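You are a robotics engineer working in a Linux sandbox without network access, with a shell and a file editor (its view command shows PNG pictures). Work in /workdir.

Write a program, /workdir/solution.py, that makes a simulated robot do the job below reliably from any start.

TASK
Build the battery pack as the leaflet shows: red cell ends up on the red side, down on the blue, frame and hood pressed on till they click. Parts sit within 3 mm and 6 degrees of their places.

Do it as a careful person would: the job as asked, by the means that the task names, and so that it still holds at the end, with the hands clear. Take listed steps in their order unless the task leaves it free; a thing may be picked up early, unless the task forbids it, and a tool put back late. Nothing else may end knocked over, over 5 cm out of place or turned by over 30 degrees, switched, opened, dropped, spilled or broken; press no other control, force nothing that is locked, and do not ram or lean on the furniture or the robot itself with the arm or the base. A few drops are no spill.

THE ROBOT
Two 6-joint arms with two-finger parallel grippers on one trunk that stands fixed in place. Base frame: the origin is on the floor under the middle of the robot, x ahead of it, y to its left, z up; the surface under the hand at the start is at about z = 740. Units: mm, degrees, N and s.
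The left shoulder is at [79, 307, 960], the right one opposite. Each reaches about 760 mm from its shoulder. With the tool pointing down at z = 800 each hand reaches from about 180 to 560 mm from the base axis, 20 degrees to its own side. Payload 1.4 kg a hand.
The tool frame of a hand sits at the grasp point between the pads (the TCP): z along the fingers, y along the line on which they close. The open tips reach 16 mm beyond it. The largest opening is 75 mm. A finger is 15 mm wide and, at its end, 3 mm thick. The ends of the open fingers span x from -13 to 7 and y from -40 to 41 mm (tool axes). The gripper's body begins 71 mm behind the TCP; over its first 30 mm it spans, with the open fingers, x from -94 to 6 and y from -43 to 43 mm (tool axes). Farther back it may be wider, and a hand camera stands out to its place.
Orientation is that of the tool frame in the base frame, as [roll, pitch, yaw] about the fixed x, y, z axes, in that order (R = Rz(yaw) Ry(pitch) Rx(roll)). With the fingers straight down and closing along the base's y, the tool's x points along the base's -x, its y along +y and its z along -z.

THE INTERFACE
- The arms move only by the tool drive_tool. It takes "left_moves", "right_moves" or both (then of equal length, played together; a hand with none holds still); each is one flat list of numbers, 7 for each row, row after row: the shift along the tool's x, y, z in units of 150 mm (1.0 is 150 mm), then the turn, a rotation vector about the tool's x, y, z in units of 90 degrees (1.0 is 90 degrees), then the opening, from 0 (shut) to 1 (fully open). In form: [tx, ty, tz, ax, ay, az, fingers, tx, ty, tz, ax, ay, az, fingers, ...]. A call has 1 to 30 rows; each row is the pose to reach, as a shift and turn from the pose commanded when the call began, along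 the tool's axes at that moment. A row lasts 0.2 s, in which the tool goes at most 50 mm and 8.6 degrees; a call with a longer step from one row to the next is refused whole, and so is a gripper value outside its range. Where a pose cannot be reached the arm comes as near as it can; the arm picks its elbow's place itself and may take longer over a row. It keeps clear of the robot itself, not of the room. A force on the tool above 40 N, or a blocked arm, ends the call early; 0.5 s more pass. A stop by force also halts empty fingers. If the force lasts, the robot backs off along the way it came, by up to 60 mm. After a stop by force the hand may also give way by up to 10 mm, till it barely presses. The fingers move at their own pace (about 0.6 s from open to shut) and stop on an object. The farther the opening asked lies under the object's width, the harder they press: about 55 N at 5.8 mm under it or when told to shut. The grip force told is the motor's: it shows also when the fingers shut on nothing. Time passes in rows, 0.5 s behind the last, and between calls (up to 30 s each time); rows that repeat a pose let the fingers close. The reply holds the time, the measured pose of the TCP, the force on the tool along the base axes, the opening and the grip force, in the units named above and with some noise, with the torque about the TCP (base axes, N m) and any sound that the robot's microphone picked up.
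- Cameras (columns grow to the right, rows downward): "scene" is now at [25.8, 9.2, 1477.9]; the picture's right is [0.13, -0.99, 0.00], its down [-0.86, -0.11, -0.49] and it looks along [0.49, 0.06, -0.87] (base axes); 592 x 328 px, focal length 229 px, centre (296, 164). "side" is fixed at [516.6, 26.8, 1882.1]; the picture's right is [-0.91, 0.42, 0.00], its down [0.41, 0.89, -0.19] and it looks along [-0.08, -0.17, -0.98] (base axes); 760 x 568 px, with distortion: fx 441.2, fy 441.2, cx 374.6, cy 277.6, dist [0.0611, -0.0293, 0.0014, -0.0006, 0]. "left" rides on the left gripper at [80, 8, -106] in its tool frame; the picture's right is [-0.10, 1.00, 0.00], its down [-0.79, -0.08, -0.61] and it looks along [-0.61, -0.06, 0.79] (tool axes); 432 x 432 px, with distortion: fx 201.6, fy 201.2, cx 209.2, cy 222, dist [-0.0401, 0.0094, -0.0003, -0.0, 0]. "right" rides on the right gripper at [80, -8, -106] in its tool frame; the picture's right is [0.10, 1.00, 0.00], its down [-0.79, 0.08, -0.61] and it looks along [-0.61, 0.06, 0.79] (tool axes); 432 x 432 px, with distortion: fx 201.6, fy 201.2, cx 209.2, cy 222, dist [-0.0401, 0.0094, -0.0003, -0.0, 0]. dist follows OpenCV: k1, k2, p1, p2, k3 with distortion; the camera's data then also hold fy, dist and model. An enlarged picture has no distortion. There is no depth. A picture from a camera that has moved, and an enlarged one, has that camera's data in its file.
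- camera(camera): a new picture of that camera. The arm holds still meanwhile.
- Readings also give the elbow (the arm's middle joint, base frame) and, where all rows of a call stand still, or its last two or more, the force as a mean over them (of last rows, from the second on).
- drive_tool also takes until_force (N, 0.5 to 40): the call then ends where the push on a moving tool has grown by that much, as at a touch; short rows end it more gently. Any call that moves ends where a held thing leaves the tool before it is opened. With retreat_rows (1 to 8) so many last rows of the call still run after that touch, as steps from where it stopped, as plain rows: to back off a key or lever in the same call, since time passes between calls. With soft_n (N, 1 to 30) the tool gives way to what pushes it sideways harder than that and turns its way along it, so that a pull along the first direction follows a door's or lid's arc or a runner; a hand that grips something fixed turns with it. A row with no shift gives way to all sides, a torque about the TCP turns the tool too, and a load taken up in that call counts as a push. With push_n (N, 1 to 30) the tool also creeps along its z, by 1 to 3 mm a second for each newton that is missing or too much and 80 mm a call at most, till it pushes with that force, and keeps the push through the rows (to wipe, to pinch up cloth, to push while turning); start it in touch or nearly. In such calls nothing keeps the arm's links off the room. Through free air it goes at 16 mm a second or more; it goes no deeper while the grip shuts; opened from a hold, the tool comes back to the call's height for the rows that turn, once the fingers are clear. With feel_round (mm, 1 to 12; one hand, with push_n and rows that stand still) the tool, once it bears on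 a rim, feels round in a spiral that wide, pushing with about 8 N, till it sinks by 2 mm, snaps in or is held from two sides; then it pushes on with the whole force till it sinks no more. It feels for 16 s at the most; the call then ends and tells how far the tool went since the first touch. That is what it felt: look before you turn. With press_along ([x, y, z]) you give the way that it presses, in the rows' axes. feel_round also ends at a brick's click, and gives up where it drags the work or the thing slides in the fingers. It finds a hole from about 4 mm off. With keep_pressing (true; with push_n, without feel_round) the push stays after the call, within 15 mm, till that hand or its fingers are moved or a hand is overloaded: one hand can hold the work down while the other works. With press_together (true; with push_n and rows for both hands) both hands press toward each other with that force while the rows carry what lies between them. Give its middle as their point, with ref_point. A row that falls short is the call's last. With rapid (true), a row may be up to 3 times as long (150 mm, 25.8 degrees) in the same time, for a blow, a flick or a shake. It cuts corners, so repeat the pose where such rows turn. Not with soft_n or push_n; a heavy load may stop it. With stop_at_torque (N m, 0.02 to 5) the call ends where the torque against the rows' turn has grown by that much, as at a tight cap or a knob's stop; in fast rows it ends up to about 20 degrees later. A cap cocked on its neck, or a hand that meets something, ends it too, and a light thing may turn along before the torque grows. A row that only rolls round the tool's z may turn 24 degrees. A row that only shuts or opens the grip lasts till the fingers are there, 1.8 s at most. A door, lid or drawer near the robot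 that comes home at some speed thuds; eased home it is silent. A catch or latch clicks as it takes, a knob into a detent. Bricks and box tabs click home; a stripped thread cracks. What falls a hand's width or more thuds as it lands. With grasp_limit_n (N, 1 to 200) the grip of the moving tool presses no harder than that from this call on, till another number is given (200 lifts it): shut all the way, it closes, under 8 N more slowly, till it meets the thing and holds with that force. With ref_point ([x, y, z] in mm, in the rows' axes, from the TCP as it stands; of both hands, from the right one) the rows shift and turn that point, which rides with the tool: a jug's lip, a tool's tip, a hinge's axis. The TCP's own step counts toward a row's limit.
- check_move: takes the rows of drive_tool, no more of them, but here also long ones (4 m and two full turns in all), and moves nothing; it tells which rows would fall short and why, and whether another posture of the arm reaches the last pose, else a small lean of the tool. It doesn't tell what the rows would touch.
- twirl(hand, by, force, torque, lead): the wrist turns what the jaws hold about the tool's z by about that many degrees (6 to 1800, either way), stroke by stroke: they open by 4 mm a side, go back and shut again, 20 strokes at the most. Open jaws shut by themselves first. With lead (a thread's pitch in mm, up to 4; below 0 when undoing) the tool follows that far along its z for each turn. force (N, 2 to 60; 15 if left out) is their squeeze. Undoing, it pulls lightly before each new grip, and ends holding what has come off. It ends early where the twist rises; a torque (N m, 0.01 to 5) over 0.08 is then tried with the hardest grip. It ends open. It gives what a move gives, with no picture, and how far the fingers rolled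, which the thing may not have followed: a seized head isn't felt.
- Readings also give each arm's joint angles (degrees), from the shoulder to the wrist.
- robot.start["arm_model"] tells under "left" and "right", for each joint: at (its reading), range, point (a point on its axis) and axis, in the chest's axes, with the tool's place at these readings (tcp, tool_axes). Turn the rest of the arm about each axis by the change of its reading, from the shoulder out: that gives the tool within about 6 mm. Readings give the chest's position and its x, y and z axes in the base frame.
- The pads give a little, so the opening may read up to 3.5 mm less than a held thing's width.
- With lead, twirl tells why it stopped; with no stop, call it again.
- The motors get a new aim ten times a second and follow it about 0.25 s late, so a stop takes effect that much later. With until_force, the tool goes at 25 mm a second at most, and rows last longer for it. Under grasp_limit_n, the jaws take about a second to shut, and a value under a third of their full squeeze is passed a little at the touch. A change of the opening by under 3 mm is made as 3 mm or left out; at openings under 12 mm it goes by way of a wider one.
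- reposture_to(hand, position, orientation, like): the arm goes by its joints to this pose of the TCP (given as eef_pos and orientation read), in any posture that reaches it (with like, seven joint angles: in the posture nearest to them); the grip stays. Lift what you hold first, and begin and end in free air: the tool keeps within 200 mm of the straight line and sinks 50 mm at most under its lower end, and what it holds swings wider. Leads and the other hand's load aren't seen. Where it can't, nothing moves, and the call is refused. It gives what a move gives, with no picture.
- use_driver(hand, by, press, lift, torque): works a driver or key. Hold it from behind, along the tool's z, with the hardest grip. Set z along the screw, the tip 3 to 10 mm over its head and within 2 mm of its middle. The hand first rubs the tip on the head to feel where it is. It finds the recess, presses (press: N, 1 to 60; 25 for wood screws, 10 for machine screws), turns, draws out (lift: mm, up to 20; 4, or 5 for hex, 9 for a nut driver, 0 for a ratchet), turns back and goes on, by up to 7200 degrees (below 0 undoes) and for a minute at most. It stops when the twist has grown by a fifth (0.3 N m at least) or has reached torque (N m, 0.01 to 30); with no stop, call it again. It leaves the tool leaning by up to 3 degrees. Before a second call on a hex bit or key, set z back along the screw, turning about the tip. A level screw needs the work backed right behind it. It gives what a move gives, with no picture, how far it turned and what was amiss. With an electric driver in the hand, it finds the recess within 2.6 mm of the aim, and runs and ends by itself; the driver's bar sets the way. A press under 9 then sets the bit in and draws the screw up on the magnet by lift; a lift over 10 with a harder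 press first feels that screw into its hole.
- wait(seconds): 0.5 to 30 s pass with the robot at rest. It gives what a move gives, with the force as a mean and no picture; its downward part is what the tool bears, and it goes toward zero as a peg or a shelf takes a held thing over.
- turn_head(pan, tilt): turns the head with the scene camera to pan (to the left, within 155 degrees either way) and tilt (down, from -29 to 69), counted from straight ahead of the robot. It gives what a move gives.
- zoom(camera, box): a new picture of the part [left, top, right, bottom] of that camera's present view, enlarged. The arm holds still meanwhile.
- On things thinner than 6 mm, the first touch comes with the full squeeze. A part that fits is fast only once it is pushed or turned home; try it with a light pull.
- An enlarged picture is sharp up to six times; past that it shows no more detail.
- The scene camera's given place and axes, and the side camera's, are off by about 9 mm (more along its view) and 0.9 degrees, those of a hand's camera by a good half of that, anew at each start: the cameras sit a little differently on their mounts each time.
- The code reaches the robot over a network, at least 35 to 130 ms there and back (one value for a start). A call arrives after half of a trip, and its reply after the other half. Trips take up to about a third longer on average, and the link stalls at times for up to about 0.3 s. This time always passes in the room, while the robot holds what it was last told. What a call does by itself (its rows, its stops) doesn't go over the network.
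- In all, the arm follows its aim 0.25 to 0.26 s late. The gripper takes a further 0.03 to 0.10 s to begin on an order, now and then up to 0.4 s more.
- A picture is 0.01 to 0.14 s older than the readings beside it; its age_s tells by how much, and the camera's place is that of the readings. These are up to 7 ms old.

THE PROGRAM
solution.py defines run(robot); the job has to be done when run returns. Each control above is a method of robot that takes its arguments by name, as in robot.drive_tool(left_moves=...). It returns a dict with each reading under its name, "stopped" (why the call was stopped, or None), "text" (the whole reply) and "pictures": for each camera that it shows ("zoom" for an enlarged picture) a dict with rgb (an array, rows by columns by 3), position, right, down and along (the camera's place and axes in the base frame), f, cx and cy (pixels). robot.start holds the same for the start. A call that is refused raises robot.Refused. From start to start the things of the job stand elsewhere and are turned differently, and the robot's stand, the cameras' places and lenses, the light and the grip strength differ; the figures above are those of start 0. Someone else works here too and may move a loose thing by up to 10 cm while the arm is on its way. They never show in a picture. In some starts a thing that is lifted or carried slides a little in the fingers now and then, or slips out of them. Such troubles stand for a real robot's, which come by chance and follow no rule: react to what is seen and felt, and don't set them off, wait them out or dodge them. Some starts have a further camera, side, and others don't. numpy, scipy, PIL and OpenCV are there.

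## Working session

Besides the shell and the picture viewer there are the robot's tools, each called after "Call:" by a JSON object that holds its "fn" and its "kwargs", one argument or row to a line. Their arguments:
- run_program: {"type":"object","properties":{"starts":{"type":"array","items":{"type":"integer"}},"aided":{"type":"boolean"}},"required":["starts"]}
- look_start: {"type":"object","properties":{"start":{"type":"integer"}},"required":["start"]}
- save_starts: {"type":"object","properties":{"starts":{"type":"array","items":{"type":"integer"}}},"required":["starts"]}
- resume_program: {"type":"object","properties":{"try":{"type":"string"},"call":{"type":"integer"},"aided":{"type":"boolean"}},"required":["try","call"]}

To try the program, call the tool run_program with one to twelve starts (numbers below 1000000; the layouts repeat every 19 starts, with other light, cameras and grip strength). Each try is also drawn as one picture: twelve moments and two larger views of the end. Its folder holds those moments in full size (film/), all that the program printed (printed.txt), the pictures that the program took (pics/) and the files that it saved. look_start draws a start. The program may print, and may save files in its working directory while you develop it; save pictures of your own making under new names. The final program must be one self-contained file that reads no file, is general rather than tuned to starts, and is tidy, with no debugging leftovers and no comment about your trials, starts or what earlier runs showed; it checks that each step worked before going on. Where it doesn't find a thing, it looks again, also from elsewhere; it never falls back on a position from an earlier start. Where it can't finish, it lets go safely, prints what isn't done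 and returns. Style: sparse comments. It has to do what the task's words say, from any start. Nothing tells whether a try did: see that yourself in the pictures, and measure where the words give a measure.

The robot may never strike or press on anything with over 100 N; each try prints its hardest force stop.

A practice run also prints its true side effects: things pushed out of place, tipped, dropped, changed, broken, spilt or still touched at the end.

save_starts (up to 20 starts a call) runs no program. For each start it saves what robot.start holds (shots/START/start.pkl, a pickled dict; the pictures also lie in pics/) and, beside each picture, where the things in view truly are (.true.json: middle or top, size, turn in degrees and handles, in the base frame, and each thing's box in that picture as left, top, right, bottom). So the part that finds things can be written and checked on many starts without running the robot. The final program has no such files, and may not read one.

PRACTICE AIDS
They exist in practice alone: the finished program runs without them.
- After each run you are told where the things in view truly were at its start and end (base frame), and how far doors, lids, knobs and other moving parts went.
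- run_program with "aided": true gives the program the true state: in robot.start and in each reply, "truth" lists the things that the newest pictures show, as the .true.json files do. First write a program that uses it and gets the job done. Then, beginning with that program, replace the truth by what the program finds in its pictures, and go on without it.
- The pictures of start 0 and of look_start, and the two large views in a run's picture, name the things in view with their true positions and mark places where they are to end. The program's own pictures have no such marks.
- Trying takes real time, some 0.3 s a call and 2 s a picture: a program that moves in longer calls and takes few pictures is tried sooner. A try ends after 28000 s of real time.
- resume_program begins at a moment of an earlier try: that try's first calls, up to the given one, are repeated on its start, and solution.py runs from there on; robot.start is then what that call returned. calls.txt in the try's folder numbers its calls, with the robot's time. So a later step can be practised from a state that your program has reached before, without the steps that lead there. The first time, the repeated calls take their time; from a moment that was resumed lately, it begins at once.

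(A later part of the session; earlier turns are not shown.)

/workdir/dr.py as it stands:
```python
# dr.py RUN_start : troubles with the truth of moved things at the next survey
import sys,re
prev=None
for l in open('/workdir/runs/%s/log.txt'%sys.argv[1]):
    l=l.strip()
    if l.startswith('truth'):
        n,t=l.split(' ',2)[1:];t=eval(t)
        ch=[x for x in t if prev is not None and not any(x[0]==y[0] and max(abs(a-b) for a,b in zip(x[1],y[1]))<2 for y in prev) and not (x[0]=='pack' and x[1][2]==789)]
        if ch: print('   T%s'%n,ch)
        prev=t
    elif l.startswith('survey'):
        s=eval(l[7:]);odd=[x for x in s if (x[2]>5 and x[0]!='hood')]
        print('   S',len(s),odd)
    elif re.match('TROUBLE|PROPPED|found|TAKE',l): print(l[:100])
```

Call:
{"fn": "run_program", "kwargs": {
  "starts": [164,183,166,185,168,169,170,179,171,156,296,160],
  "aided": true
}}

```text
start 164: the program ran to its end; ended at 1705 s after 827 calls; force stops 0; side effects: none; picture: runs/063_start164/film.png
truly, at the start (base frame, mm): green pack cell middle [563.0, 60.0, 775.0], turned 19.0 degrees; green pack cell middle [483.0, -40.0, 775.0], turned 91.0 degrees; green pack cell middle [500.0, 65.0, 775.0], turned 178.0 degrees; green pack cell middle [484.0, 221.0, 779.0], turned -105.0 degrees; green pack cell middle [449.0, 282.0, 779.0], turned -105.0 degrees; green pack cell middle [510.0, 317.0, 779.0], turned -105.0 degrees; red bus bar middle [419.0, -493.0, 754.0], turned 51.0 degrees; blue bus bar middle [369.0, -95.0, 754.0], turned -14.0 degrees; green circuit board middle [398.0, -294.0, 749.0], turned 60.0 degrees; white spacer frame middle [552.0, -215.0, 749.0], turned 150.0 degrees; clear pack hood middle [642.0, -390.0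, 773.0], turned 73.0 degrees; yellow cell holder middle [473.0, 275.0, 751.0], turned -105.0 degrees; thing middle [521.0, 565.0, 778.0], turned -90.0 degrees; pack base middle [580.0, -40.0, 781.0], turned -90.0 degrees; thing middle [627.0, 565.0, 778.0], turned -90.0 degrees
truly, at the end (base frame, mm): green pack cell middle [566.0, -39.0, 789.0], turned 9.0 degrees; green pack cell middle [567.0, -65.0, 789.0], turned 81.0 degrees; green pack cell middle [567.0, -14.0, 789.0], turned 177.0 degrees; green pack cell middle [592.0, -66.0, 789.0], turned -144.0 degrees; green pack cell middle [593.0, -14.0, 789.0], turned -127.0 degrees; green pack cell middle [593.0, -40.0, 789.0], turned -146.0 degrees; red bus bar middle [566.0, -40.0, 838.0], turned -91.0 degrees; blue bus bar middle [592.0, -40.0, 838.0], turned -91.0 degrees; green circuit board middle [578.0, -40.0, 842.0], turned -90.0 degrees; white spacer frame middle [580.0, -40.0, 822.0], turned 89.0 degrees; clear pack hood middle [493.0, -46.0, 803.0], turned -129.0 degrees
Setback: the right arm was stopped
Setback: forced drop
Setback: the hood is not where it was
Setback: the hood is not where it was
Setback: the hood is not where it was
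Setback: the hood is not where it was
Setback: the hood is not where it was
Setback: the hood is not where it was
Setback: the hood is not where it was
Setback: the hood is not where it was
Setback: the hood is not where it was
Setback: the hood is not where it was
Setback: the hood is not where it was
Setback: the hood is not where it was
Setback: the hood is not where it was
Setback: the hood is not where it was
Setback: the hood is not where it was
Not done: hood

start 183: the program ran to its end; ended at 1003 s after 533 calls; force stops 0; side effects: none; picture: runs/063_start183/film.png
truly, at the start (base frame, mm): green pack cell middle [563.0, 60.0, 775.0], turned 19.0 degrees; green pack cell middle [483.0, -40.0, 775.0], turned 91.0 degrees; green pack cell middle [500.0, 65.0, 775.0], turned 178.0 degrees; green pack cell middle [484.0, 221.0, 779.0], turned -105.0 degrees; green pack cell middle [449.0, 282.0, 779.0], turned -105.0 degrees; green pack cell middle [510.0, 317.0, 779.0], turned -105.0 degrees; red bus bar middle [419.0, -493.0, 754.0], turned 51.0 degrees; blue bus bar middle [369.0, -95.0, 754.0], turned -14.0 degrees; green circuit board middle [398.0, -294.0, 749.0], turned 60.0 degrees; white spacer frame middle [552.0, -215.0, 749.0], turned 150.0 degrees; clear pack hood middle [642.0, -390.0, 773.0], turned 73.0 degrees; yellow cell holder middle [473.0, 275.0, 751.0], turned -105.0 degrees; thing middle [521.0, 565.0, 778.0], turned -90.0 degrees; pack base middle [580.0, -40.0, 781.0], turned -90.0 degrees; thing middle [627.0, 565.0, 778.0], turned -90.0 degrees
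truly, at the end (base frame, mm): green pack cell middle [568.0, -40.0, 789.0], turned 9.0 degrees; green pack cell middle [567.0, -65.0, 789.0], turned 81.0 degrees; green pack cell middle [567.0, -14.0, 789.0], turned 178.0 degrees; green pack cell middle [593.0, -66.0, 789.0], turned -146.0 degrees; green pack cell middle [593.0, -14.0, 789.0], turned -132.0 degrees; green pack cell middle [593.0, -40.0, 789.0], turned -146.0 degrees; red bus bar middle [567.0, -40.0, 838.0], turned -90.0 degrees; blue bus bar middle [593.0, -39.0, 838.0], turned -90.0 degrees; green circuit board middle [581.0, -39.0, 842.0], turned -90.0 degrees; white spacer frame middle [580.0, -40.0, 822.0], turned 90.0 degrees; clear pack hood middle [580.0, -40.0, 824.0], turned 90.0 degrees
Setback: forced drop
The pack is built.

start 166: the program ran to its end; ended at 1184 s after 623 calls; force stops 0; side effects: none; picture: runs/063_start166/film.png
truly, at the start (base frame, mm): green pack cell middle [528.0, 654.0, 775.0], turned -154.0 degrees; green pack cell middle [516.0, 372.0, 775.0], turned 18.0 degrees; green pack cell middle [406.0, 261.0, 775.0], turned -151.0 degrees; green pack cell middle [428.0, 398.0, 779.0], turned -87.0 degrees; green pack cell middle [376.0, 446.0, 779.0], turned -87.0 degrees; green pack cell middle [423.0, 498.0, 779.0], turned -87.0 degrees; red bus bar middle [458.0, -92.0, 754.0], turned 68.0 degrees; blue bus bar middle [402.0, 161.0, 754.0], turned 95.0 degrees; green circuit board middle [499.0, 69.0, 749.0], turned -23.0 degrees; white spacer frame middle [538.0, -87.0, 749.0], turned -97.0 degrees; clear pack hood middle [739.0, -105.0, 773.0], turned -34.0 degrees; yellow cell holder middle [401.0, 447.0, 751.0], turned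 -87.0 degrees; thing middle [569.0, -345.0, 779.0], turned -90.0 degrees; thing middle [677.0, -345.0, 779.0], turned -90.0 degrees
truly, at the end (base frame, mm): green pack cell middle [617.0, 287.0, 789.0], turned 169.0 degrees; green pack cell middle [617.0, 260.0, 789.0], turned 9.0 degrees; green pack cell middle [617.0, 234.0, 789.0], turned -174.0 degrees; green pack cell middle [643.0, 234.0, 789.0], turned -115.0 degrees; green pack cell middle [643.0, 286.0, 789.0], turned -120.0 degrees; green pack cell middle [643.0, 260.0, 789.0], turned -126.0 degrees; red bus bar middle [616.0, 261.0, 838.0], turned -90.0 degrees; blue bus bar middle [642.0, 261.0, 838.0], turned -90.0 degrees; green circuit board middle [628.0, 261.0, 842.0], turned -90.0 degrees; white spacer frame middle [630.0, 260.0, 822.0], turned -90.0 degrees; clear pack hood middle [630.0, 260.0, 824.0], turned -91.0 degrees
Setback: the left arm was stopped
Setback: forced drop
Setback: the hood is not where it was
The pack is built.

start 185: the program ran to its end; ended at 1068 s after 577 calls; force stops 0; side effects: none; picture: runs/063_start185/film.png
truly, at the start (base frame, mm): green pack cell middle [528.0, 654.0, 775.0], turned -154.0 degrees; green pack cell middle [516.0, 372.0, 775.0], turned 18.0 degrees; green pack cell middle [406.0, 261.0, 775.0], turned -151.0 degrees; green pack cell middle [428.0, 398.0, 779.0], turned -87.0 degrees; green pack cell middle [376.0, 446.0, 779.0], turned -87.0 degrees; green pack cell middle [423.0, 498.0, 779.0], turned -87.0 degrees; red bus bar middle [458.0, -92.0, 754.0], turned 68.0 degrees; blue bus bar middle [402.0, 161.0, 754.0], turned 95.0 degrees; green circuit board middle [499.0, 69.0, 749.0], turned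 -23.0 degrees; white spacer frame middle [538.0, -87.0, 749.0], turned -97.0 degrees; clear pack hood middle [739.0, -105.0, 773.0], turned -34.0 degrees; yellow cell holder middle [401.0, 447.0, 751.0], turned -87.0 degrees; pack base middle [630.0, 260.0, 781.0], turned -90.0 degrees
truly, at the end (base frame, mm): green pack cell middle [617.0, 234.0, 789.0], turned 156.0 degrees; green pack cell middle [617.0, 259.0, 789.0], turned 10.0 degrees; green pack cell middle [617.0, 286.0, 789.0], turned -144.0 degrees; green pack cell middle [642.0, 234.0, 789.0], turned -124.0 degrees; green pack cell middle [643.0, 285.0, 789.0], turned -105.0 degrees; green pack cell middle [643.0, 259.0, 789.0], turned -123.0 degrees; red bus bar middle [616.0, 260.0, 838.0], turned -90.0 degrees; blue bus bar middle [643.0, 260.0, 838.0], turned -91.0 degrees; green circuit board middle [630.0, 260.0, 842.0], turned -90.0 degrees; white spacer frame middle [630.0, 260.0, 822.0], turned -90.0 degrees; clear pack hood middle [630.0, 260.0, 824.0], turned -89.0 degrees
Setback: forced drop
The pack is built.

start 168: the program ran to its end; ended at 1000 s after 534 calls; force stops 0; side effects: none; picture: runs/063_start168/film.png
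truly, at the start (base frame, mm): green pack cell middle [399.0, 304.0, 775.0], turned -75.0 degrees; green pack cell middle [427.0, 19.0, 775.0], turned 3.0 degrees; green pack cell middle [450.0, -63.0, 775.0], turned -168.0 degrees; green pack cell middle [618.0, 187.0, 779.0], turned -67.0 degrees; green pack cell middle [552.0, 213.0, 779.0], turned -67.0 degrees; green pack cell middle [578.0, 279.0, 779.0], turned -67.0 degrees; red bus bar middle [437.0, -468.0, 754.0], turned 68.0 degrees; blue bus bar middle [398.0, -294.0, 754.0], turned 86.0 degrees; green circuit board middle [314.0, -45.0, 749.0], turned 83.0 degrees; white spacer frame middle [534.0, -278.0, 749.0], turned -86.0 degrees; clear pack hood middle [663.0, -275.0, 773.0], turned 9.0 degrees; thing middle [521.0, 565.0, 778.0], turned -90.0 degrees; pack base middle [580.0, -40.0, 781.0], turned -90.0 degrees; thing middle [627.0, 565.0, 778.0], turned -90.0 degrees
truly, at the end (base frame, mm): green pack cell middle [567.0, -40.0, 789.0], turned -104.0 degrees; green pack cell middle [567.0, -66.0, 789.0], turned -16.0 degrees; green pack cell middle [567.0, -14.0, 789.0], turned -167.0 degrees; green pack cell middle [594.0, -66.0, 789.0], turned -101.0 degrees; green pack cell middle [594.0, -40.0, 789.0], turned -86.0 degrees; green pack cell middle [593.0, -14.0, 789.0], turned -102.0 degrees; red bus bar middle [567.0, -40.0, 838.0], turned -90.0 degrees; blue bus bar middle [593.0, -40.0, 838.0], turned -90.0 degrees; green circuit board middle [579.0, -40.0, 842.0], turned -90.0 degrees; white spacer frame middle [580.0, -40.0, 822.0], turned -90.0 degrees; clear pack hood middle [580.0, -40.0, 824.0], turned 90.0 degrees
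Setback: forced drop
The pack is built.

start 169: the program ran to its end; ended at 946 s after 541 calls; force stops 0; side effects: none; picture: runs/063_start169/film.png
truly, at the start (base frame, mm): green pack cell middle [520.0, 97.0, 775.0], turned -70.0 degrees; green pack cell middle [518.0, 197.0, 775.0], turned -157.0 degrees; green pack cell middle [540.0, -17.0, 775.0], turned -53.0 degrees; green pack cell middle [582.0, 299.0, 779.0], turned -75.0 degrees; green pack cell middle [521.0, 334.0, 779.0], turned -75.0 degrees; green pack cell middle [556.0, 395.0, 779.0], turned -75.0 degrees; red bus bar middle [404.0, -360.0, 754.0], turned -142.0 degrees; blue bus bar middle [495.0, -65.0, 754.0], turned 9.0 degrees; green circuit board middle [437.0, 41.0, 749.0], turned -104.0 degrees; white spacer frame middle [416.0, -208.0, 749.0], turned -7.0 degrees; clear pack hood middle [652.0, -211.0, 773.0], turned -111.0 degrees; yellow cell holder middle [545.0, 341.0, 751.0], turned -75.0 degrees; pack base middle [630.0, 60.0, 781.0], turned -90.0 degrees; thing middle [571.0, 665.0, 778.0], turned -90.0 degrees
truly, at the end (base frame, mm): green pack cell middle [617.0, 60.0, 789.0], turned -70.0 degrees; green pack cell middle [617.0, 34.0, 789.0], turned -177.0 degrees; green pack cell middle [617.0, 86.0, 789.0], turned -42.0 degrees; green pack cell middle [642.0, 34.0, 789.0], turned -115.0 degrees; green pack cell middle [643.0, 61.0, 789.0], turned -108.0 degrees; green pack cell middle [643.0, 86.0, 789.0], turned -103.0 degrees; red bus bar middle [617.0, 61.0, 838.0], turned -90.0 degrees; blue bus bar middle [643.0, 60.0, 838.0], turned -91.0 degrees; green circuit board middle [630.0, 61.0, 842.0], turned -90.0 degrees; white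 spacer frame middle [630.0, 60.0, 822.0], turned 90.0 degrees; clear pack hood middle [630.0, 60.0, 824.0], turned 90.0 degrees
Setback: forced drop
Setback: the right arm was stopped
The pack is built.

start 170: the program ran to its end; ended at 1105 s after 614 calls; force stops 0; side effects: none; picture: runs/063_start170/film.png
truly, at the start (base frame, mm): green pack cell middle [517.0, 149.0, 775.0], turned 120.0 degrees; green pack cell middle [606.0, 273.0, 775.0], turned -102.0 degrees; green pack cell middle [410.0, 202.0, 775.0], turned -2.0 degrees; green pack cell middle [484.0, 305.0, 779.0], turned -69.0 degrees; green pack cell middle [419.0, 334.0, 779.0], turned -69.0 degrees; green pack cell middle [449.0, 399.0, 779.0], turned -69.0 degrees; red bus bar middle [560.0, -198.0, 754.0], turned -32.0 degrees; blue bus bar middle [467.0, 69.0, 754.0], turned 79.0 degrees; green circuit board middle [375.0, 55.0, 749.0], turned 120.0 degrees; white spacer frame middle [368.0, -119.0, 749.0], turned -165.0 degrees; clear pack hood middle [668.0, -365.0, 773.0], turned -34.0 degrees; yellow cell holder middle [443.0, 343.0, 751.0], turned -69.0 degrees; pack base middle [630.0, 60.0, 781.0], turned -90.0 degrees
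truly, at the end (base frame, mm): green pack cell middle [617.0, 33.0, 789.0], turned 90.0 degrees; green pack cell middle [617.0, 60.0, 789.0], turned -122.0 degrees; green pack cell middle [617.0, 85.0, 789.0], turned -2.0 degrees; green pack cell middle [643.0, 59.0, 789.0], turned -78.0 degrees; green pack cell middle [643.0, 86.0, 789.0], turned -101.0 degrees; green pack cell middle [643.0, 34.0, 789.0], turned -86.0 degrees; red bus bar middle [616.0, 60.0, 838.0], turned -90.0 degrees; blue bus bar middle [642.0, 60.0, 838.0], turned -90.0 degrees; green circuit board middle [629.0, 60.0, 842.0], turned -90.0 degrees; white spacer frame middle [630.0, 60.0, 822.0], turned -90.0 degrees; clear pack hood middle [630.0, 60.0, 824.0], turned 91.0 degrees
Setback: forced drop
The pack is built.

start 179: the program ran to its end; ended at 1156 s after 620 calls; force stops 0; side effects: none; picture: runs/063_start179/film.png
truly, at the start (base frame, mm): green pack cell middle [706.0, 105.0, 775.0], turned 11.0 degrees; green pack cell middle [619.0, 76.0, 775.0], turned -162.0 degrees; green pack cell middle [495.0, 59.0, 775.0], turned -165.0 degrees; green pack cell middle [572.0, 216.0, 779.0], turned -68.0 degrees; green pack cell middle [507.0, 243.0, 779.0], turned -68.0 degrees; green pack cell middle [535.0, 308.0, 779.0], turned -68.0 degrees; red bus bar middle [561.0, -386.0, 754.0], turned 90.0 degrees; blue bus bar middle [473.0, -495.0, 754.0], turned -119.0 degrees; green circuit board middle [429.0, -223.0, 749.0], turned 83.0 degrees; white spacer frame middle [511.0, -97.0, 749.0], turned -17.0 degrees; clear pack hood middle [675.0, -334.0, 773.0], turned -152.0 degrees; yellow cell holder middle [530.0, 253.0, 751.0], turned -68.0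 degrees; thing middle [621.0, 565.0, 778.0], turned -90.0 degrees; pack base middle [680.0, -40.0, 781.0], turned -90.0 degrees
truly, at the end (base frame, mm): green pack cell middle [667.0, -14.0, 789.0], turned -11.0 degrees; green pack cell middle [667.0, -66.0, 789.0], turned -170.0 degrees; green pack cell middle [667.0, -40.0, 789.0], turned 174.0 degrees; green pack cell middle [693.0, -66.0, 789.0], turned -79.0 degrees; green pack cell middle [693.0, -40.0, 789.0], turned -101.0 degrees; green pack cell middle [693.0, -14.0, 789.0], turned -86.0 degrees; red bus bar middle [666.0, -40.0, 838.0], turned -91.0 degrees; blue bus bar middle [693.0, -40.0, 838.0], turned -92.0 degrees; green circuit board middle [679.0, -40.0, 842.0], turned -91.0 degrees; white spacer frame middle [680.0, -40.0, 822.0], turned -91.0 degrees; clear pack hood middle [680.0, -40.0, 824.0], turned 90.0 degrees
Setback: forced drop
The pack is built.

start 171: the program ran to its end; ended at 957 s after 529 calls; force stops 0; side effects: none; picture: runs/063_start171/film.png
truly, at the start (base frame, mm): green pack cell middle [613.0, 86.0, 775.0], turned -39.0 degrees; green pack cell middle [519.0, 355.0, 775.0], turned -179.0 degrees; green pack cell middle [417.0, -35.0, 775.0], turned 68.0 degrees; green pack cell middle [500.0, 143.0, 779.0], turned -95.0 degrees; green pack cell middle [454.0, 197.0, 779.0], turned -95.0 degrees; green pack cell middle [508.0, 242.0, 779.0], turned -95.0 degrees; red bus bar middle [463.0, -233.0, 754.0], turned -24.0 degrees; blue bus bar middle [423.0, -150.0, 754.0], turned -162.0 degrees; green circuit board middle [425.0, -397.0, 749.0], turned 97.0 degrees; white spacer frame middle [318.0, 59.0, 749.0], turned -158.0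 degrees; clear pack hood middle [553.0, -473.0, 773.0], turned 1.0 degrees; thing middle [521.0, 565.0, 778.0], turned -90.0 degrees; yellow cell holder middle [479.0, 195.0, 751.0], turned -95.0 degrees; pack base middle [580.0, -40.0, 781.0], turned -90.0 degrees; thing middle [627.0, 565.0, 778.0], turned -90.0 degrees
truly, at the end (base frame, mm): green pack cell middle [567.0, -65.0, 789.0], turned -50.0 degrees; green pack cell middle [567.0, -40.0, 789.0], turned 143.0 degrees; green pack cell middle [567.0, -14.0, 789.0], turned 57.0 degrees; green pack cell middle [593.0, -39.0, 789.0], turned -124.0 degrees; green pack cell middle [593.0, -65.0, 789.0], turned -124.0 degrees; green pack cell middle [593.0, -14.0, 789.0], turned -117.0 degrees; red bus bar middle [567.0, -39.0, 838.0], turned -90.0 degrees; blue bus bar middle [593.0, -39.0, 838.0], turned -90.0 degrees; green circuit board middle [579.0, -39.0, 842.0], turned -90.0 degrees; white spacer frame middle [580.0, -40.0, 822.0], turned -90.0 degrees; clear pack hood middle [580.0, -40.0, 824.0], turned -90.0 degrees
Setback: forced drop
The pack is built.

start 156: the program ran to its end; ended at 1190 s after 635 calls; force stops 0; side effects: none; picture: runs/063_start156/film.png
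truly, at the start (base frame, mm): green pack cell middle [529.0, 118.0, 775.0], turned -177.0 degrees; green pack cell middle [581.0, 427.0, 775.0], turned 128.0 degrees; green pack cell middle [412.0, 242.0, 775.0], turned 25.0 degrees; green pack cell middle [558.0, 258.0, 779.0], turned -98.0 degrees; green pack cell middle [515.0, 315.0, 779.0], turned -98.0 degrees; green pack cell middle [572.0, 357.0, 779.0], turned -98.0 degrees; red bus bar middle [674.0, -107.0, 754.0], turned 80.0 degrees; blue bus bar middle [335.0, -342.0, 754.0], turned 143.0 degrees; green circuit board middle [502.0, 27.0, 749.0], turned 95.0 degrees; white spacer frame middle [399.0, 108.0, 749.0], turned 55.0 degrees; clear pack hood middle [784.0, -212.0, 773.0], turned -161.0 degrees; pack base middle [630.0, 60.0, 781.0], turned -90.0 degrees; yellow cell holder middle [540.0, 311.0, 751.0], turned -98.0 degrees; thing middle [571.0, 665.0, 778.0], turned -90.0 degrees
truly, at the end (base frame, mm): green pack cell middle [617.0, 60.0, 789.0], turned -177.0 degrees; green pack cell middle [617.0, 33.0, 789.0], turned 88.0 degrees; green pack cell middle [617.0, 85.0, 789.0], turned 15.0 degrees; green pack cell middle [643.0, 85.0, 789.0], turned -106.0 degrees; green pack cell middle [642.0, 34.0, 789.0], turned -120.0 degrees; green pack cell middle [643.0, 59.0, 789.0], turned -138.0 degrees; red bus bar middle [616.0, 60.0, 838.0], turned -90.0 degrees; blue bus bar middle [642.0, 60.0, 838.0], turned -90.0 degrees; green circuit board middle [628.0, 60.0, 842.0], turned -90.0 degrees; white spacer frame middle [630.0, 59.0, 822.0], turned 90.0 degrees; clear pack hood middle [630.0, 59.0, 824.0], turned 89.0 degrees
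Setback: forced drop
The pack is built.

start 296: the program ran to its end; ended at 1052 s after 539 calls; force stops 0; side effects: none; picture: runs/063_start296/film.png
truly, at the start (base frame, mm): green pack cell middle [351.0, -31.0, 775.0], turned 24.0 degrees; green pack cell middle [639.0, 47.0, 775.0], turned 121.0 degrees; green pack cell middle [562.0, 160.0, 775.0], turned -179.0 degrees; green pack cell middle [504.0, 139.0, 779.0], turned -88.0 degrees; green pack cell middle [452.0, 187.0, 779.0], turned -88.0 degrees; green pack cell middle [500.0, 239.0, 779.0], turned -88.0 degrees; red bus bar middle [779.0, -210.0, 754.0], turned -179.0 degrees; blue bus bar middle [383.0, -342.0, 754.0], turned 68.0 degrees; green circuit board middle [491.0, -60.0, 749.0], turned 131.0 degrees; white spacer frame middle [531.0, -264.0, 749.0], turned -58.0 degrees; clear pack hood middle [505.0, -411.0, 773.0], turned -22.0 degrees; thing middle [571.0, 515.0, 778.0], turned -90.0 degrees; yellow cell holder middle [477.0, 188.0, 751.0], turned -88.0 degrees; thing middle [569.0, -695.0, 779.0], turned -90.0 degrees
truly, at the end (base frame, mm): green pack cell middle [617.0, -116.0, 789.0], turned 4.0 degrees; green pack cell middle [617.0, -90.0, 789.0], turned 92.0 degrees; green pack cell middle [616.0, -64.0, 789.0], turned 162.0 degrees; green pack cell middle [643.0, -116.0, 789.0], turned -107.0 degrees; green pack cell middle [643.0, -90.0, 789.0], turned -123.0 degrees; green pack cell middle [643.0, -64.0, 789.0], turned -107.0 degrees; red bus bar middle [617.0, -90.0, 838.0], turned -90.0 degrees; blue bus bar middle [643.0, -90.0, 838.0], turned -89.0 degrees; green circuit board middle [631.0, -90.0, 842.0], turned -90.0 degrees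; white spacer frame middle [630.0, -90.0, 822.0], turned -90.0 degrees; clear pack hood middle [630.0, -90.0, 824.0], turned 89.0 degrees
The pack is built.

start 160: the program ran to its end; ended at 1014 s after 570 calls; force stops 0; side effects: none; picture: runs/063_start160/film.png
truly, at the start (base frame, mm): green pack cell middle [706.0, 105.0, 775.0], turned 11.0 degrees; green pack cell middle [619.0, 76.0, 775.0], turned -162.0 degrees; green pack cell middle [495.0, 59.0, 775.0], turned -165.0 degrees; green pack cell middle [572.0, 216.0, 779.0], turned -68.0 degrees; green pack cell middle [507.0, 243.0, 779.0], turned -68.0 degrees; green pack cell middle [535.0, 308.0, 779.0], turned -68.0 degrees; red bus bar middle [561.0, -386.0, 754.0], turned 90.0 degrees; blue bus bar middle [473.0, -495.0, 754.0], turned -119.0 degrees; green circuit board middle [429.0, -223.0, 749.0], turned 83.0 degrees; white spacer frame middle [511.0, -97.0, 749.0], turned -17.0 degrees; clear pack hood middle [675.0, -334.0, 773.0], turned -152.0 degrees; yellow cell holder middle [530.0, 253.0, 751.0], turned -68.0 degrees; thing middle [621.0, 565.0, 778.0], turned -90.0 degrees
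truly, at the end (base frame, mm): green pack cell middle [667.0, -14.0, 789.0], turned -11.0 degrees; green pack cell middle [667.0, -66.0, 789.0], turned -171.0 degrees; green pack cell middle [667.0, -40.0, 789.0], turned 174.0 degrees; green pack cell middle [693.0, -66.0, 789.0], turned -99.0 degrees; green pack cell middle [692.0, -40.0, 789.0], turned -101.0 degrees; green pack cell middle [692.0, -14.0, 789.0], turned -88.0 degrees; red bus bar middle [666.0, -41.0, 838.0], turned -90.0 degrees; blue bus bar middle [692.0, -41.0, 838.0], turned -90.0 degrees; green circuit board middle [678.0, -41.0, 842.0], turned -90.0 degrees; white spacer frame middle [679.0, -40.0, 822.0], turned -90.0 degrees; clear pack hood middle [679.0, -40.0, 824.0], turned 90.0 degrees
The pack is built.
```

```bash
cd /workdir; ./lg 063_start164 "TAKE hood" | grep -v "distrust\|^ *see.*base\|servo" | sed 's/truth \([0-9]*\) .*hood/truth \1 hood/' | grep -v "^ truth" | head -70; python3 dr.py 063_start164 | tail -22 | cut -c1-250; for s in 183 166 185 168 169 170 179 171 156; do echo == $s; ./lg 063_start$s "FORCED" | grep "survey\|TAKE\|TROUBLE\|PROPPED" | cut -c1-120 | head -12; done
```

```text
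TAKE hood right tow q [-18.53 61.89 112.6 -73.87 -20.65 85.96] cost 27.74 [853.5]
 see 292 r hood q 0.75 moved [-2.74 0.87 -1.64 0.68 -0.34 -0.1 ]
 see 293 r hood q 0.74 moved [-0.49 0.01 0.61 -0.14 -0.18 -0.26]
 see 294 r hood q 0.73 moved [0.13 0.29 -0.13 0.87 -0.06 0.01]
 see 295 r hood q 0.73 moved [-0.38 -1.95 -1.35 0.16 0.25 -0.05]
 see 296 r hood q 0.75 moved [-0.27 0.85 -0.35 0.11 0.11 -0.02]
 see 297 r hood q 0.71 moved [-0.86 0.76 -0.46 0.28 0.35 0.13]
 see 298 r hood q 0.71 moved [-0.13 -0.22 0.03 -0.21 0.32 0.01]
 gripped 2.50 2.50
FORCED DROP at [584.37 -299.3 954.87]
 TEXT 888.80 heard: thud
TROUBLE forced drop [888.8] 
survey [('holder', [477, 279, 752], 0), ('hood', [465, -121, 794], 89)]
 handle 299 [0.52, 0.22078127853450039]
 see 300 r hood q 0.67 moved [2.15 -2.78 -0.79 -0.2 0.65 0.48]
TAKE hood right rake q [17.09 25.43 105.88 30.92 -2.94 -9.1 ] [-79.73 31.66 41.65] [936.9]
 see 301 r hood q 0.71 moved [-1.45 0.82 1.16 0.04 0.24 0.49]
 see 302 r hood q 0.66 moved [-0.26 -0.19 -0.31 0.11 0. 0.03]
 see 303 r hood q 0.65 moved [-0.18 0.06 -0.38 0.03 -0.02 0.26]
 see 304 r hood q 0.67 moved [0.25 -0.14 0.83 0.02 0.01 0.07]
survey [('holder', [477, 279, 752], 0), ('hood', [479, -92, 794], 89)]
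 handle 305 [0.52, 0.0012994084024859733]
 see 306 r hood q 0.68 moved [1.43 -1.99 -1.19 -0.11 0.58 0.68]
TAKE hood right rake q [21.19 28.71 100.78 32.65 -2.31 -7.12] [-79.77 31.56 41.65] [1005.3]
 see 307 r hood q 0.67 moved [-0.46 -0.27 1.5 0.11 0.04 0.41]
 see 308 r hood q 0.63 moved [-0.27 0.12 -0.35 0.18 -0.02 0.49]
 see 309 r hood q 0.63 moved [-0.15 0.14 0.21 0.18 0.02 0.24]
survey [('holder', [477, 279, 752], 0), ('hood', [493, -37, 790], 141)]
 handle 310 [0.52, 0.52]
 see 311 r hood q 0.36 moved [3.32 32.46 -21.2 16.62 -5.08 18.91]
TROUBLE the hood is not where it was [1074.8] 
survey [('holder', [477, 279, 752], 0), ('hood', [511, -42, 792], 108)]
 handle 312 [0.52, 1.1279202583089694e-07]
 see 313 l hood q 0.17 moved [15.93 6.36 21.15 13.79 9.23 7.68]
TROUBLE the hood is not where it was [1121.8] 
survey [('holder', [477, 279, 752], 0), ('hood', [496, -39, 791], 87)]
 handle 314 [0.35253984043444264, 6.455611498612565e-05]
 see 315 r hood q 0.24 moved [13.16 15.07 5.43 2.48 0.27 -3.71]
TROUBLE the hood is not where it was [1167.2] 
survey [('holder', [477, 279, 752], 0), ('hood', [493, -37, 790], 141)]
 handle 316 [0.52, 0.52]
 see 317 r hood q 0.29 moved [-8.22 14.76 -8.56 11.93 -1.02 13.36]
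TROUBLE the hood is not where it was [1208.3] 
survey [('holder', [477, 279, 752], 0), ('hood', [494, -39, 786], 112)]
 handle 318 [0.52, 0.053224164083036]
 see 319 l hood q 0.26 moved [13.1 7.55 14.32 2.73 -5.94 0.33]
TROUBLE the hood is not where it was [1248.8] 
survey [('holder', [477, 279, 752], 0), ('hood', [503, -52, 788], 108)]
 handle 320 [0.52, 0.1415309793863333]
 see 321 r hood q 0.30 moved [6.76 0.95 10.49 -2.41 2.21 1.99]
TROUBLE the hood is not where it was [1295.7] 
survey [('holder', [477, 279, 752], 0), ('hood', [485, -46, 793], 137)]
 handle 322 [0.52, 0.0004315785941190127]
 see 323 l hood q 0.16 moved [1.34 24.38 25.97 -4.74 3.63 -5.63]
TROUBLE the hood is not where it was [1340.6] 
survey [('holder', [477, 279, 752], 0), ('hood', [479, -32, 800], 119)]
 handle 324 [0.52, 0.00255214572327839]
 see 325 l hood q 0.24 moved [-11.12 -15.25 -10.5 4.03 -1.11 -1.94]
TROUBLE the hood is not where it was [1383.7] 
survey [('holder', [477, 279, 752], 0), ('hood', [521, -43, 787], 126)]
 handle 326 [0.52, 0.24073720092627535]
 see 327 r hood q 0.25 moved [-17.03 -5.82 -10.88 18.04 -3.16 12.04]
TROUBLE the hood is not where it was [1429.3] 
survey [('holder', [477, 279, 752], 0), ('hood', [492, -38, 794], 89)]
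 handle 328 [0.28844369265027264, 0.1427368815474558]
 see 329 l hood q 0.20 moved [21.22 11.96 9.76 2.84 -13.79 2.53]
TROUBLE the hood is not where it was [1474.5] 
survey [('holder', [477, 279, 752], 0), ('hood', [496, -46, 805], 47)]
 handle 330 [0.4398572560627271, 0.01957502037393646]
 see 331 l hood q 0.20 moved [0.78 -6.32 10.94 -22.94 -5.73 16.53]
   S 2 []
TROUBLE the hood is not where it was [1248.8]
   S 2 []
TROUBLE the hood is not where it was [1295.7]
   S 2 []
TROUBLE the hood is not where it was [1340.6]
   S 2 []
TROUBLE the hood is not where it was [1383.7]
   S 2 []
TROUBLE the hood is not where it was [1429.3]
   S 2 []
TROUBLE the hood is not where it was [1474.5]
   S 2 []
TROUBLE the hood is not where it was [1520.4]
   S 2 []
TROUBLE the hood is not where it was [1568.1]
   S 2 []
TROUBLE the hood is not where it was [1610.7]
   S 2 []
TROUBLE the hood is not where it was [1650.8]
   S 2 []
TROUBLE the hood is not where it was [1695.5]
== 183
TROUBLE forced drop [808.1] 
survey [('holder', [478, 278, 751], 0), ('hood', [480, -181, 773], 90)]
TAKE hood right final q [14.18 66.76 47.33 59.25 1.12 12.01] cost 20.10 [855.5]
== 166
TROUBLE forced drop [857.6] 
survey [('holder', [402, 449, 752], 0), ('hood', [574, 137, 790], 0)]
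TAKE hood right stage q [29.84 68.33 66.45 -28.71 -47. -11.97] cost 18.05 [911.7]
survey [('holder', [402, 449, 752], 0), ('hood', [479, 226, 790], 0)]
TROUBLE the hood is not where it was [1002.9] 
survey [('holder', [402, 449, 752], 0), ('hood', [463, 172, 790], 0)]
TAKE hood left final q [-28.79 22.83 116.86 11.53 -37.78 -47.68] cost 3.78 [1044.7]
== 185
TROUBLE forced drop [805.5] 
survey [('holder', [402, 448, 752], 0), ('hood', [619, 75, 790], 0)]
TAKE hood right stage q [24.47 65.89 64.73 -17.35 -42.39 -16.3 ] cost 17.87 [854.1]
survey [('holder', [402, 448, 752], 0), ('hood', [575, 72, 790], 0)]
TAKE hood left final q [-32.55 45.34 84.28 10.1 -36.13 -35.04] cost 3.54 [938.1]
== 168
TROUBLE forced drop [814.0] 
survey [('holder', [580, 226, 752], 0), ('hood', [369, -321, 773], 89)]
TAKE hood right final q [28.97 26.21 139.16 13.14 28.58 -93.75] cost 4.56 [859.7]
== 169
TROUBLE forced drop [682.9] 
survey [('holder', [547, 343, 751], 0), ('hood', [635, -228, 773], 89)]
TAKE hood right stage q [14.84 50.24 85.66 10.34 22.3 29.5 ] cost 16.32 [728.7]
TROUBLE the right arm was stopped [757.1] 
survey [('holder', [547, 343, 751], 0), ('hood', [459, 92, 773], 89)]
TAKE hood left final q [-44.69 47.38 90.05 41.07 -16.74 95.05] cost 4.29 [806.6]
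== 170
TROUBLE forced drop [814.5] 
survey [('holder', [447, 345, 751], 0), ('hood', [842, -160, 773], 90)]
TAKE hood right tow q [8.68 88.39 44.25 -24.1 -14.92 -94.85] cost 36.95 [866.2]
survey [('holder', [447, 345, 751], 0), ('hood', [456, 143, 773], 89)]
TAKE hood left final q [-37.38 52.58 76.74 54.56 -10.06 68.24] cost 3.81 [963.0]
== 179
TROUBLE forced drop [879.1] 
survey [('holder', [534, 255, 751], 0), ('hood', [682, -492, 773], 89)]
TAKE hood right tow q [-5.24 68.86 89.35 -49.7 10.99 -86.14] cost 25.38 [921.9]
survey [('holder', [534, 254, 751], 0), ('hood', [453, -316, 783], 89)]
 PROPPED
TAKE hood right final q [6.76 50.72 78.67 50.67 -1.07 -49.79] cost 3.88 [1014.9]
== 171
TROUBLE forced drop [774.8] 
survey [('holder', [482, 197, 752], 0), ('hood', [468, -443, 773], 89)]
TAKE hood right final q [-1.23 52. 80.56 49.18 13.48 -80.46] cost 4.10 [819.6]
== 156
TROUBLE forced drop [912.0] 
survey [('holder', [547, 314, 751], 0), ('hood', [795, -320, 773], 90)]
TAKE hood right stage q [-7.89 78.87 41.05 5.56 -24.88 -16.57] cost 21.16 [960.1]
survey [('holder', [547, 314, 751], 0), ('hood', [348, -279, 790], 0)]
TAKE hood left final q [-59.34 58.07 86.99 -40.72 15.08 4.06] cost 3.30 [1051.1]
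```

```bash
cd /workdir; for s in 164 183 166 185 168 169 170 179 171 156; do echo == $s $(grep -h "TAKE hood" runs/063_start$s/log.txt | head -1 | cut -c1-90) $(grep -h "FORCED" runs/063_start$s/log.txt); done; cat th.py syn.py | head -90; cat kin.py
```

```text
== 164 TAKE hood right tow q [-18.53 61.89 112.6 -73.87 -20.65 85.96] cost 27.74 [853.5] FORCED DROP at [ 584.37 -299.3 954.87]
== 183 TAKE hood right tow q [-15.08 63.07 111.31 -73.89 -17.18 86.93] cost 25.06 [772.0] FORCED DROP at [ 579.75 -306.31 959.14]
== 166 TAKE hood right tow q [ 14.96 70.3 86.5 -48.16 17.79 95.8 ] cost 27.37 [823.8] FORCED DROP at [569.49 45.66 879.07]
== 185 TAKE hood right tow q [ 15.04 69.23 87.57 -47.44 17.65 96.09] cost 27.26 [774.9] FORCED DROP at [607.16 -20.27 882.63]
== 168 TAKE hood right tow q [-12.02 66.02 98.28 -55.09 -20.12 83.02] cost 24.26 [778.9] FORCED DROP at [ 573.87 -323.03 970.73]
== 169 TAKE hood right stage q [16.6 52.63 84.67 3.8 26.55 28.97] cost 16.39 [659.5] FORCED DROP at [ 573.02 -204.75 853.48]
== 170 TAKE hood right tow q [ -6.33 62.09 111.08 -62.83 26.38 99.54] cost 25.24 [780.2] FORCED DROP at [ 591.73 -394.72 920.24]
== 179 TAKE hood right stage q [ 15.57 82.56 37.67 44.51 48.11 -110.09] cost 24.13 [846. FORCED DROP at [ 611.9 -399.36 872.43]
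== 171 TAKE hood right tow q [ 0.53 63.84 108.13 -69.86 38.35 -82.45] cost 25.14 [742.1] FORCED DROP at [ 464.26 -333.52 931.97]
== 156 TAKE hood right tow q [ 11.33 77.31 68.42 -37.95 -7.46 -92.43] cost 25.99 [873.7] FORCED DROP at [ 450.4 -132.32 1020.65]
from tp import *
def hood(P,t):
    seat=SEATS[-1][1];txt='';t0=time.time()
    for k in range(5):
        h=P.plan(t,seat)
        if not h: txt+='FAIL'+str(np.round(t.centre[:2]).astype(int));break
        q=lambda T:np.round(ik(h.arm.foot,T@h.grip)[0]).astype(int).tolist()
        txt+=h.arm.name+(("W" if h.width<5 else "H")+str(q(h.source))+str(q(h.target)) if h.tow else str(tl(h.source@h.grip))+'t'*int(h.width<20));t.T=h.target
        if h.final: txt+=f'({h.cost:.0f})';break
        txt+='>%d '%lean(t.T)
    return txt+' %.0fs'%(time.time()-t0)
def hw(s):
    P=world(s);t=[t for t in P.loose if t.kind=='hood'][0];P.loose=[x for x in P.loose if x.kind in('hood','holder')]
    for kind,seat in SEATS[:-1]: P.placed.append(Thing(kind,P.base.T@seat))
    return P,t
if __name__=='__main__':
    g=GRIPS['hood'];print(g.tow.sum(),(g.tow&np.isfinite(g.cost)&(g.width<5)).sum(),(g.tow&np.isfinite(g.cost)&(g.width>5)).sum())
    for s in map(int,sys.argv[1:]): print(s,hood(*hw(s)),flush=True)
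from tp import *
import collections
D=collections.defaultdict(list)
for s in range(19):
    for t in truth(s):
        if t.kind!='base': D[t.kind].append(t.centre[:2]-BASES[s])
POOL=dict(plus=D['plus'],holder=D['holder'],hood=D['hood']+D['red'][:8],**{k:D['red']+D['blue']+D['board']+D['frame'] for k in FLAT})
POOL['red']=POOL['blue']=POOL['red']+D['hood']
def synth(seed):
    rng=np.random.default_rng(seed);s=int(rng.integers(19));P=world(s);b=P.base.T[:2,3];P.loose=[]
    for kind in ['holder','hood','frame','red','blue','board','plus','plus','plus']:
        for _ in range(2000):
            xy=b+POOL[kind][rng.integers(len(POOL[kind]))]+rng.normal(0,35,2);yaw=rng.uniform(-25,25) if kind=='holder' else rng.uniform(0,360)
            t=Thing(kind,pose(rz(yaw),(*xy,740))@(HOOD_LYING if kind=='hood' else np.eye(4)))
            r=min(norm(xy-(60,300)),norm(xy-(60,-300)))
            if r>(730 if kind in('hood','red','blue','plus') else 620) or xy[0]<220: continue
            lo,hi=t.shape.bounds();pts=apply(t.T,grid(*[np.linspace(a,c,7) for a,c in zip(lo,hi)]))
            if min(o.shape.distance(apply(inv(o.T),pts)).min() for o in [P.base]+P.walls+P.loose)>22 and P.on_bench(pts): break
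        P.loose.append(t)
        if kind=='holder': P.loose+=[Thing('minus',t.T@shift(x,y,4)) for x,y in((25,-50),(-25,0),(25,50))]
    for t in P.loose: t.rough=None
    return P,s
def pushed(t,arm,T,way):
    T0=t.T.copy();pts=apply(t.T,t.shape.filling());c2=np.ptp(t.shape.bounds(),axis=0);c2=(c2[np.abs(t.T[2,:3])<.8]**2).sum()/12;u=way/norm(way)
    for d in np.arange(0,norm(way),1.):
        S=arm.hand.spheres((shift(*u*d)@T)[None],[0.])[0]
        for _ in range(3):
            g=t.shape.distance(apply(inv(T0),S))-arm.hand.radii
            if g.min()>0: break
            c=apply(T0,t.middle);r=(S[g.argmin()]-c)*(1,1,0);v=(c2*u+(r@u)*r)/(c2+r@r);w=np.cross(r,u)[2]/(c2+r@r)
            T0=shift(*c+v*.6)@pose(rz(w*.6/DEG))@shift(*-c)@T0
    return T0
def solve(P):
    out=[];ok=True
    for kind,seat in SEATS:
        txt=''
        for k in range(6):
            c=[t for t in P.loose if t.kind==kind]
            for depth,P.daring in ((0,0),(2,0),(2,3.5)):
                hops=[(P.plan(t,seat,depth),t) for t in c];hops=[h for h in hops if h[0]]
                if hops: break
            h,t=min(hops,key=lambda h:h[0].cost) if hops else (None,c[0])
            if kind in FLAT and not (h and h.arm.reach(h.source@h.grip)[0][2]>40):
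                st=P.raking(t)
                if st: t.T=shift(*st[2]*.8)@t.T;txt+='~';continue
            if not h:
                st=P.shoving(t)
                if st and k<5: t.T=pushed(t,*st);txt+='^';continue
                r=min(norm(t.centre[:2]-(60,300)),norm(t.centre[:2]-(60,-300)))
                txt+='FAIL%s r%d y%d'%(np.round(t.centre[:2]).astype(int),r,np.arctan2(t.T[1,1],t.T[0,1])/DEG);ok=False;break
            txt+=h.arm.name+'T'*int(h.tow)+'!'*bool(P.daring);t.T=h.target
            if h.final: break
            txt+='>'
        P.loose.remove(t);t.T=P.base.T@seat
        if kind in CELLS or kind=='frame': P.base.shape=P.base.shape.joined(t.shape,seat[:3,3])
        else: P.placed.append(t)
        out.append(kind[:2]+':'+txt)
    return ok,' '.join(out)
if __name__=='__main__':
    for seed in range(int(sys.argv[1]),int(sys.argv[2])):
        t0=time.time();P,s=synth(seed);ok,txt=solve(P)
        print(seed,BASES[s],'%.0fs'%(time.time()-t0),txt,flush=True)
"""Builds the battery pack: cells, frame, bus bars, board and hood, each guided home by a hand camera."""
import re

import cv2
import numpy as np
from scipy.linalg import block_diag
from scipy.spatial.transform import Rotation

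DEG = np.pi / 180
TABLE = 740.
JOINT_LOW = np.array([-140, -88, 2, -88, -80, -118])
JOINT_HIGH = np.array([140, 118, 175, 88, 80, 118])
STIFFNESS = np.array([80, 80, 80, 10, 10, 10]) * 1000 * DEG ** 2  # N mm for a degree squared
WRIST = np.array([44, 0, 166.3])
LINK_RADII = [50, 50, 50, 50, 36, 36]


def rx(a):
    c, s = np.cos(a * DEG), np.sin(a * DEG)
    return np.array([[1, 0, 0], [0, c, -s], [0, s, c]])


def ry(a):
    c, s = np.cos(a * DEG), np.sin(a * DEG)
    return np.array([[c, 0, s], [0, 1, 0], [-s, 0, c]])


def rz(a):
    c, s = np.cos(a * DEG), np.sin(a * DEG)
    return np.array([[c, -s, 0], [s, c, 0], [0, 0, 1]])


def pose(R=None, p=(0, 0, 0)):
    T = np.eye(4)
    if R is not None:
        T[:3, :3] = R
    T[:3, 3] = p
    return T


def shift(x, y, z):
    return pose(None, (x, y, z))


def inv(T):
    return pose(T[:3, :3].T, -T[:3, :3].T @ T[:3, 3])


def twist(v):
    return pose(Rotation.from_rotvec(np.array(v[3:], float), degrees=True).as_matrix(), v[:3])


def untwist(T):
    return np.r_[T[:3, 3], Rotation.from_matrix(T[:3, :3]).as_rotvec(degrees=True)]


def apply(T, P):
    return np.asarray(P, float) @ T[:3, :3].T + T[:3, 3]


def norm(v):
    return np.linalg.norm(v, axis=-1)


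def lean(T):
    return np.arccos(np.clip(T[2, 2], -1, 1)) / DEG


def grid(xs, ys, zs):
    return np.array(np.meshgrid(xs, ys, zs, indexing='ij'), float).reshape(3, -1).T


def tool(azimuth, tilt, roll=0):
    """Fingers down, then tilted outward toward the azimuth."""
    return rz(azimuth) @ ry(180 - tilt) @ rz(roll)


def fk(foot, q):
    """Pose of the tool of an arm whose first joint stands at foot."""
    R = rz(q[0])
    p = foot + R @ (20, 0, 0)
    for angle, link in zip(q[1:4], ((0, 0, 264), (-60, 0, 245), (0, 0, 74))):
        R = R @ ry(angle)
        p = p + R @ link
    R = R @ rx(q[4]) @ rz(q[5])
    return pose(R, p + R @ WRIST)


def ik(foot, T):
    """Joint angles for one pose or many, and how much room (about mm) they leave to the arm's limits."""
    R = T[..., :3, :3]
    x, y, z = np.moveaxis(T[..., :3, 3] - R @ WRIST - foot, -1, 0)
    azimuth = np.arctan2(y, x)
    c, s = np.cos(azimuth)[..., None], np.sin(azimuth)[..., None]
    ahead, left = c * R[..., 0, :] + s * R[..., 1, :], c * R[..., 1, :] - s * R[..., 0, :]
    pitch = np.arctan2(ahead[..., 2], R[..., 2, 2]) % (2 * np.pi)
    r, z = np.hypot(x, y) - 20 - 74 * np.sin(pitch), z - 74 * np.cos(pitch)
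    upper, fore, span = 264, 252.24, np.hypot(r, z)
    bend = np.arccos(np.clip((span ** 2 - upper ** 2 - fore ** 2) / (2 * upper * fore), -1, 1))
    shoulder = np.arctan2(r, z) - np.arctan2(fore * np.sin(bend), upper + fore * np.cos(bend))
    elbow = bend + 13.76 * DEG
    q = np.stack([azimuth, shoulder, elbow, pitch - shoulder - elbow, -np.arcsin(np.clip(left[..., 2], -1, 1)),
                  np.arctan2(left[..., 0], left[..., 1])], -1) / DEG
    return q, np.minimum(upper + fore - span, 2 * np.minimum(q - JOINT_LOW, JOINT_HIGH - q).min(-1))


def links(foot, q):
    """Middles of spheres with LINK_RADII that fill the forearm and the wrist's motor, for one posture or many."""
    azimuth, shoulder, elbow, wrist = np.moveaxis(q[..., :4, None] * DEG, -2, 0)
    fore, hand, motor = np.array([(0, 84, 168, 252, 252, 252), (0, 0, 0, 0, 74, 74), (0, 0, 0, 0, 45, 80)])
    bend, pitch = shoulder + elbow - 13.76 * DEG, shoulder + elbow + wrist
    r = 20 + 264 * np.sin(shoulder) + fore * np.sin(bend) + hand * np.sin(pitch) - motor * np.cos(pitch)
    z = 264 * np.cos(shoulder) + fore * np.cos(bend) + hand * np.cos(pitch) + motor * np.sin(pitch)
    return foot + np.stack([r * np.cos(azimuth), r * np.sin(azimuth), z], -1)


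def jacobian(q, point=(0, 0, 0)):
    """Shift (mm) of a point of the tool and its turn (degrees), in base axes, for each degree of each joint."""
    T = fk(0, q) @ shift(*point)
    local = np.array([untwist(inv(T) @ fk(0, q + step) @ shift(*point)) for step in np.eye(6) * .01]).T * 100
    return np.r_[T[:3, :3] @ local[:3], T[:3, :3] @ local[3:]]
```

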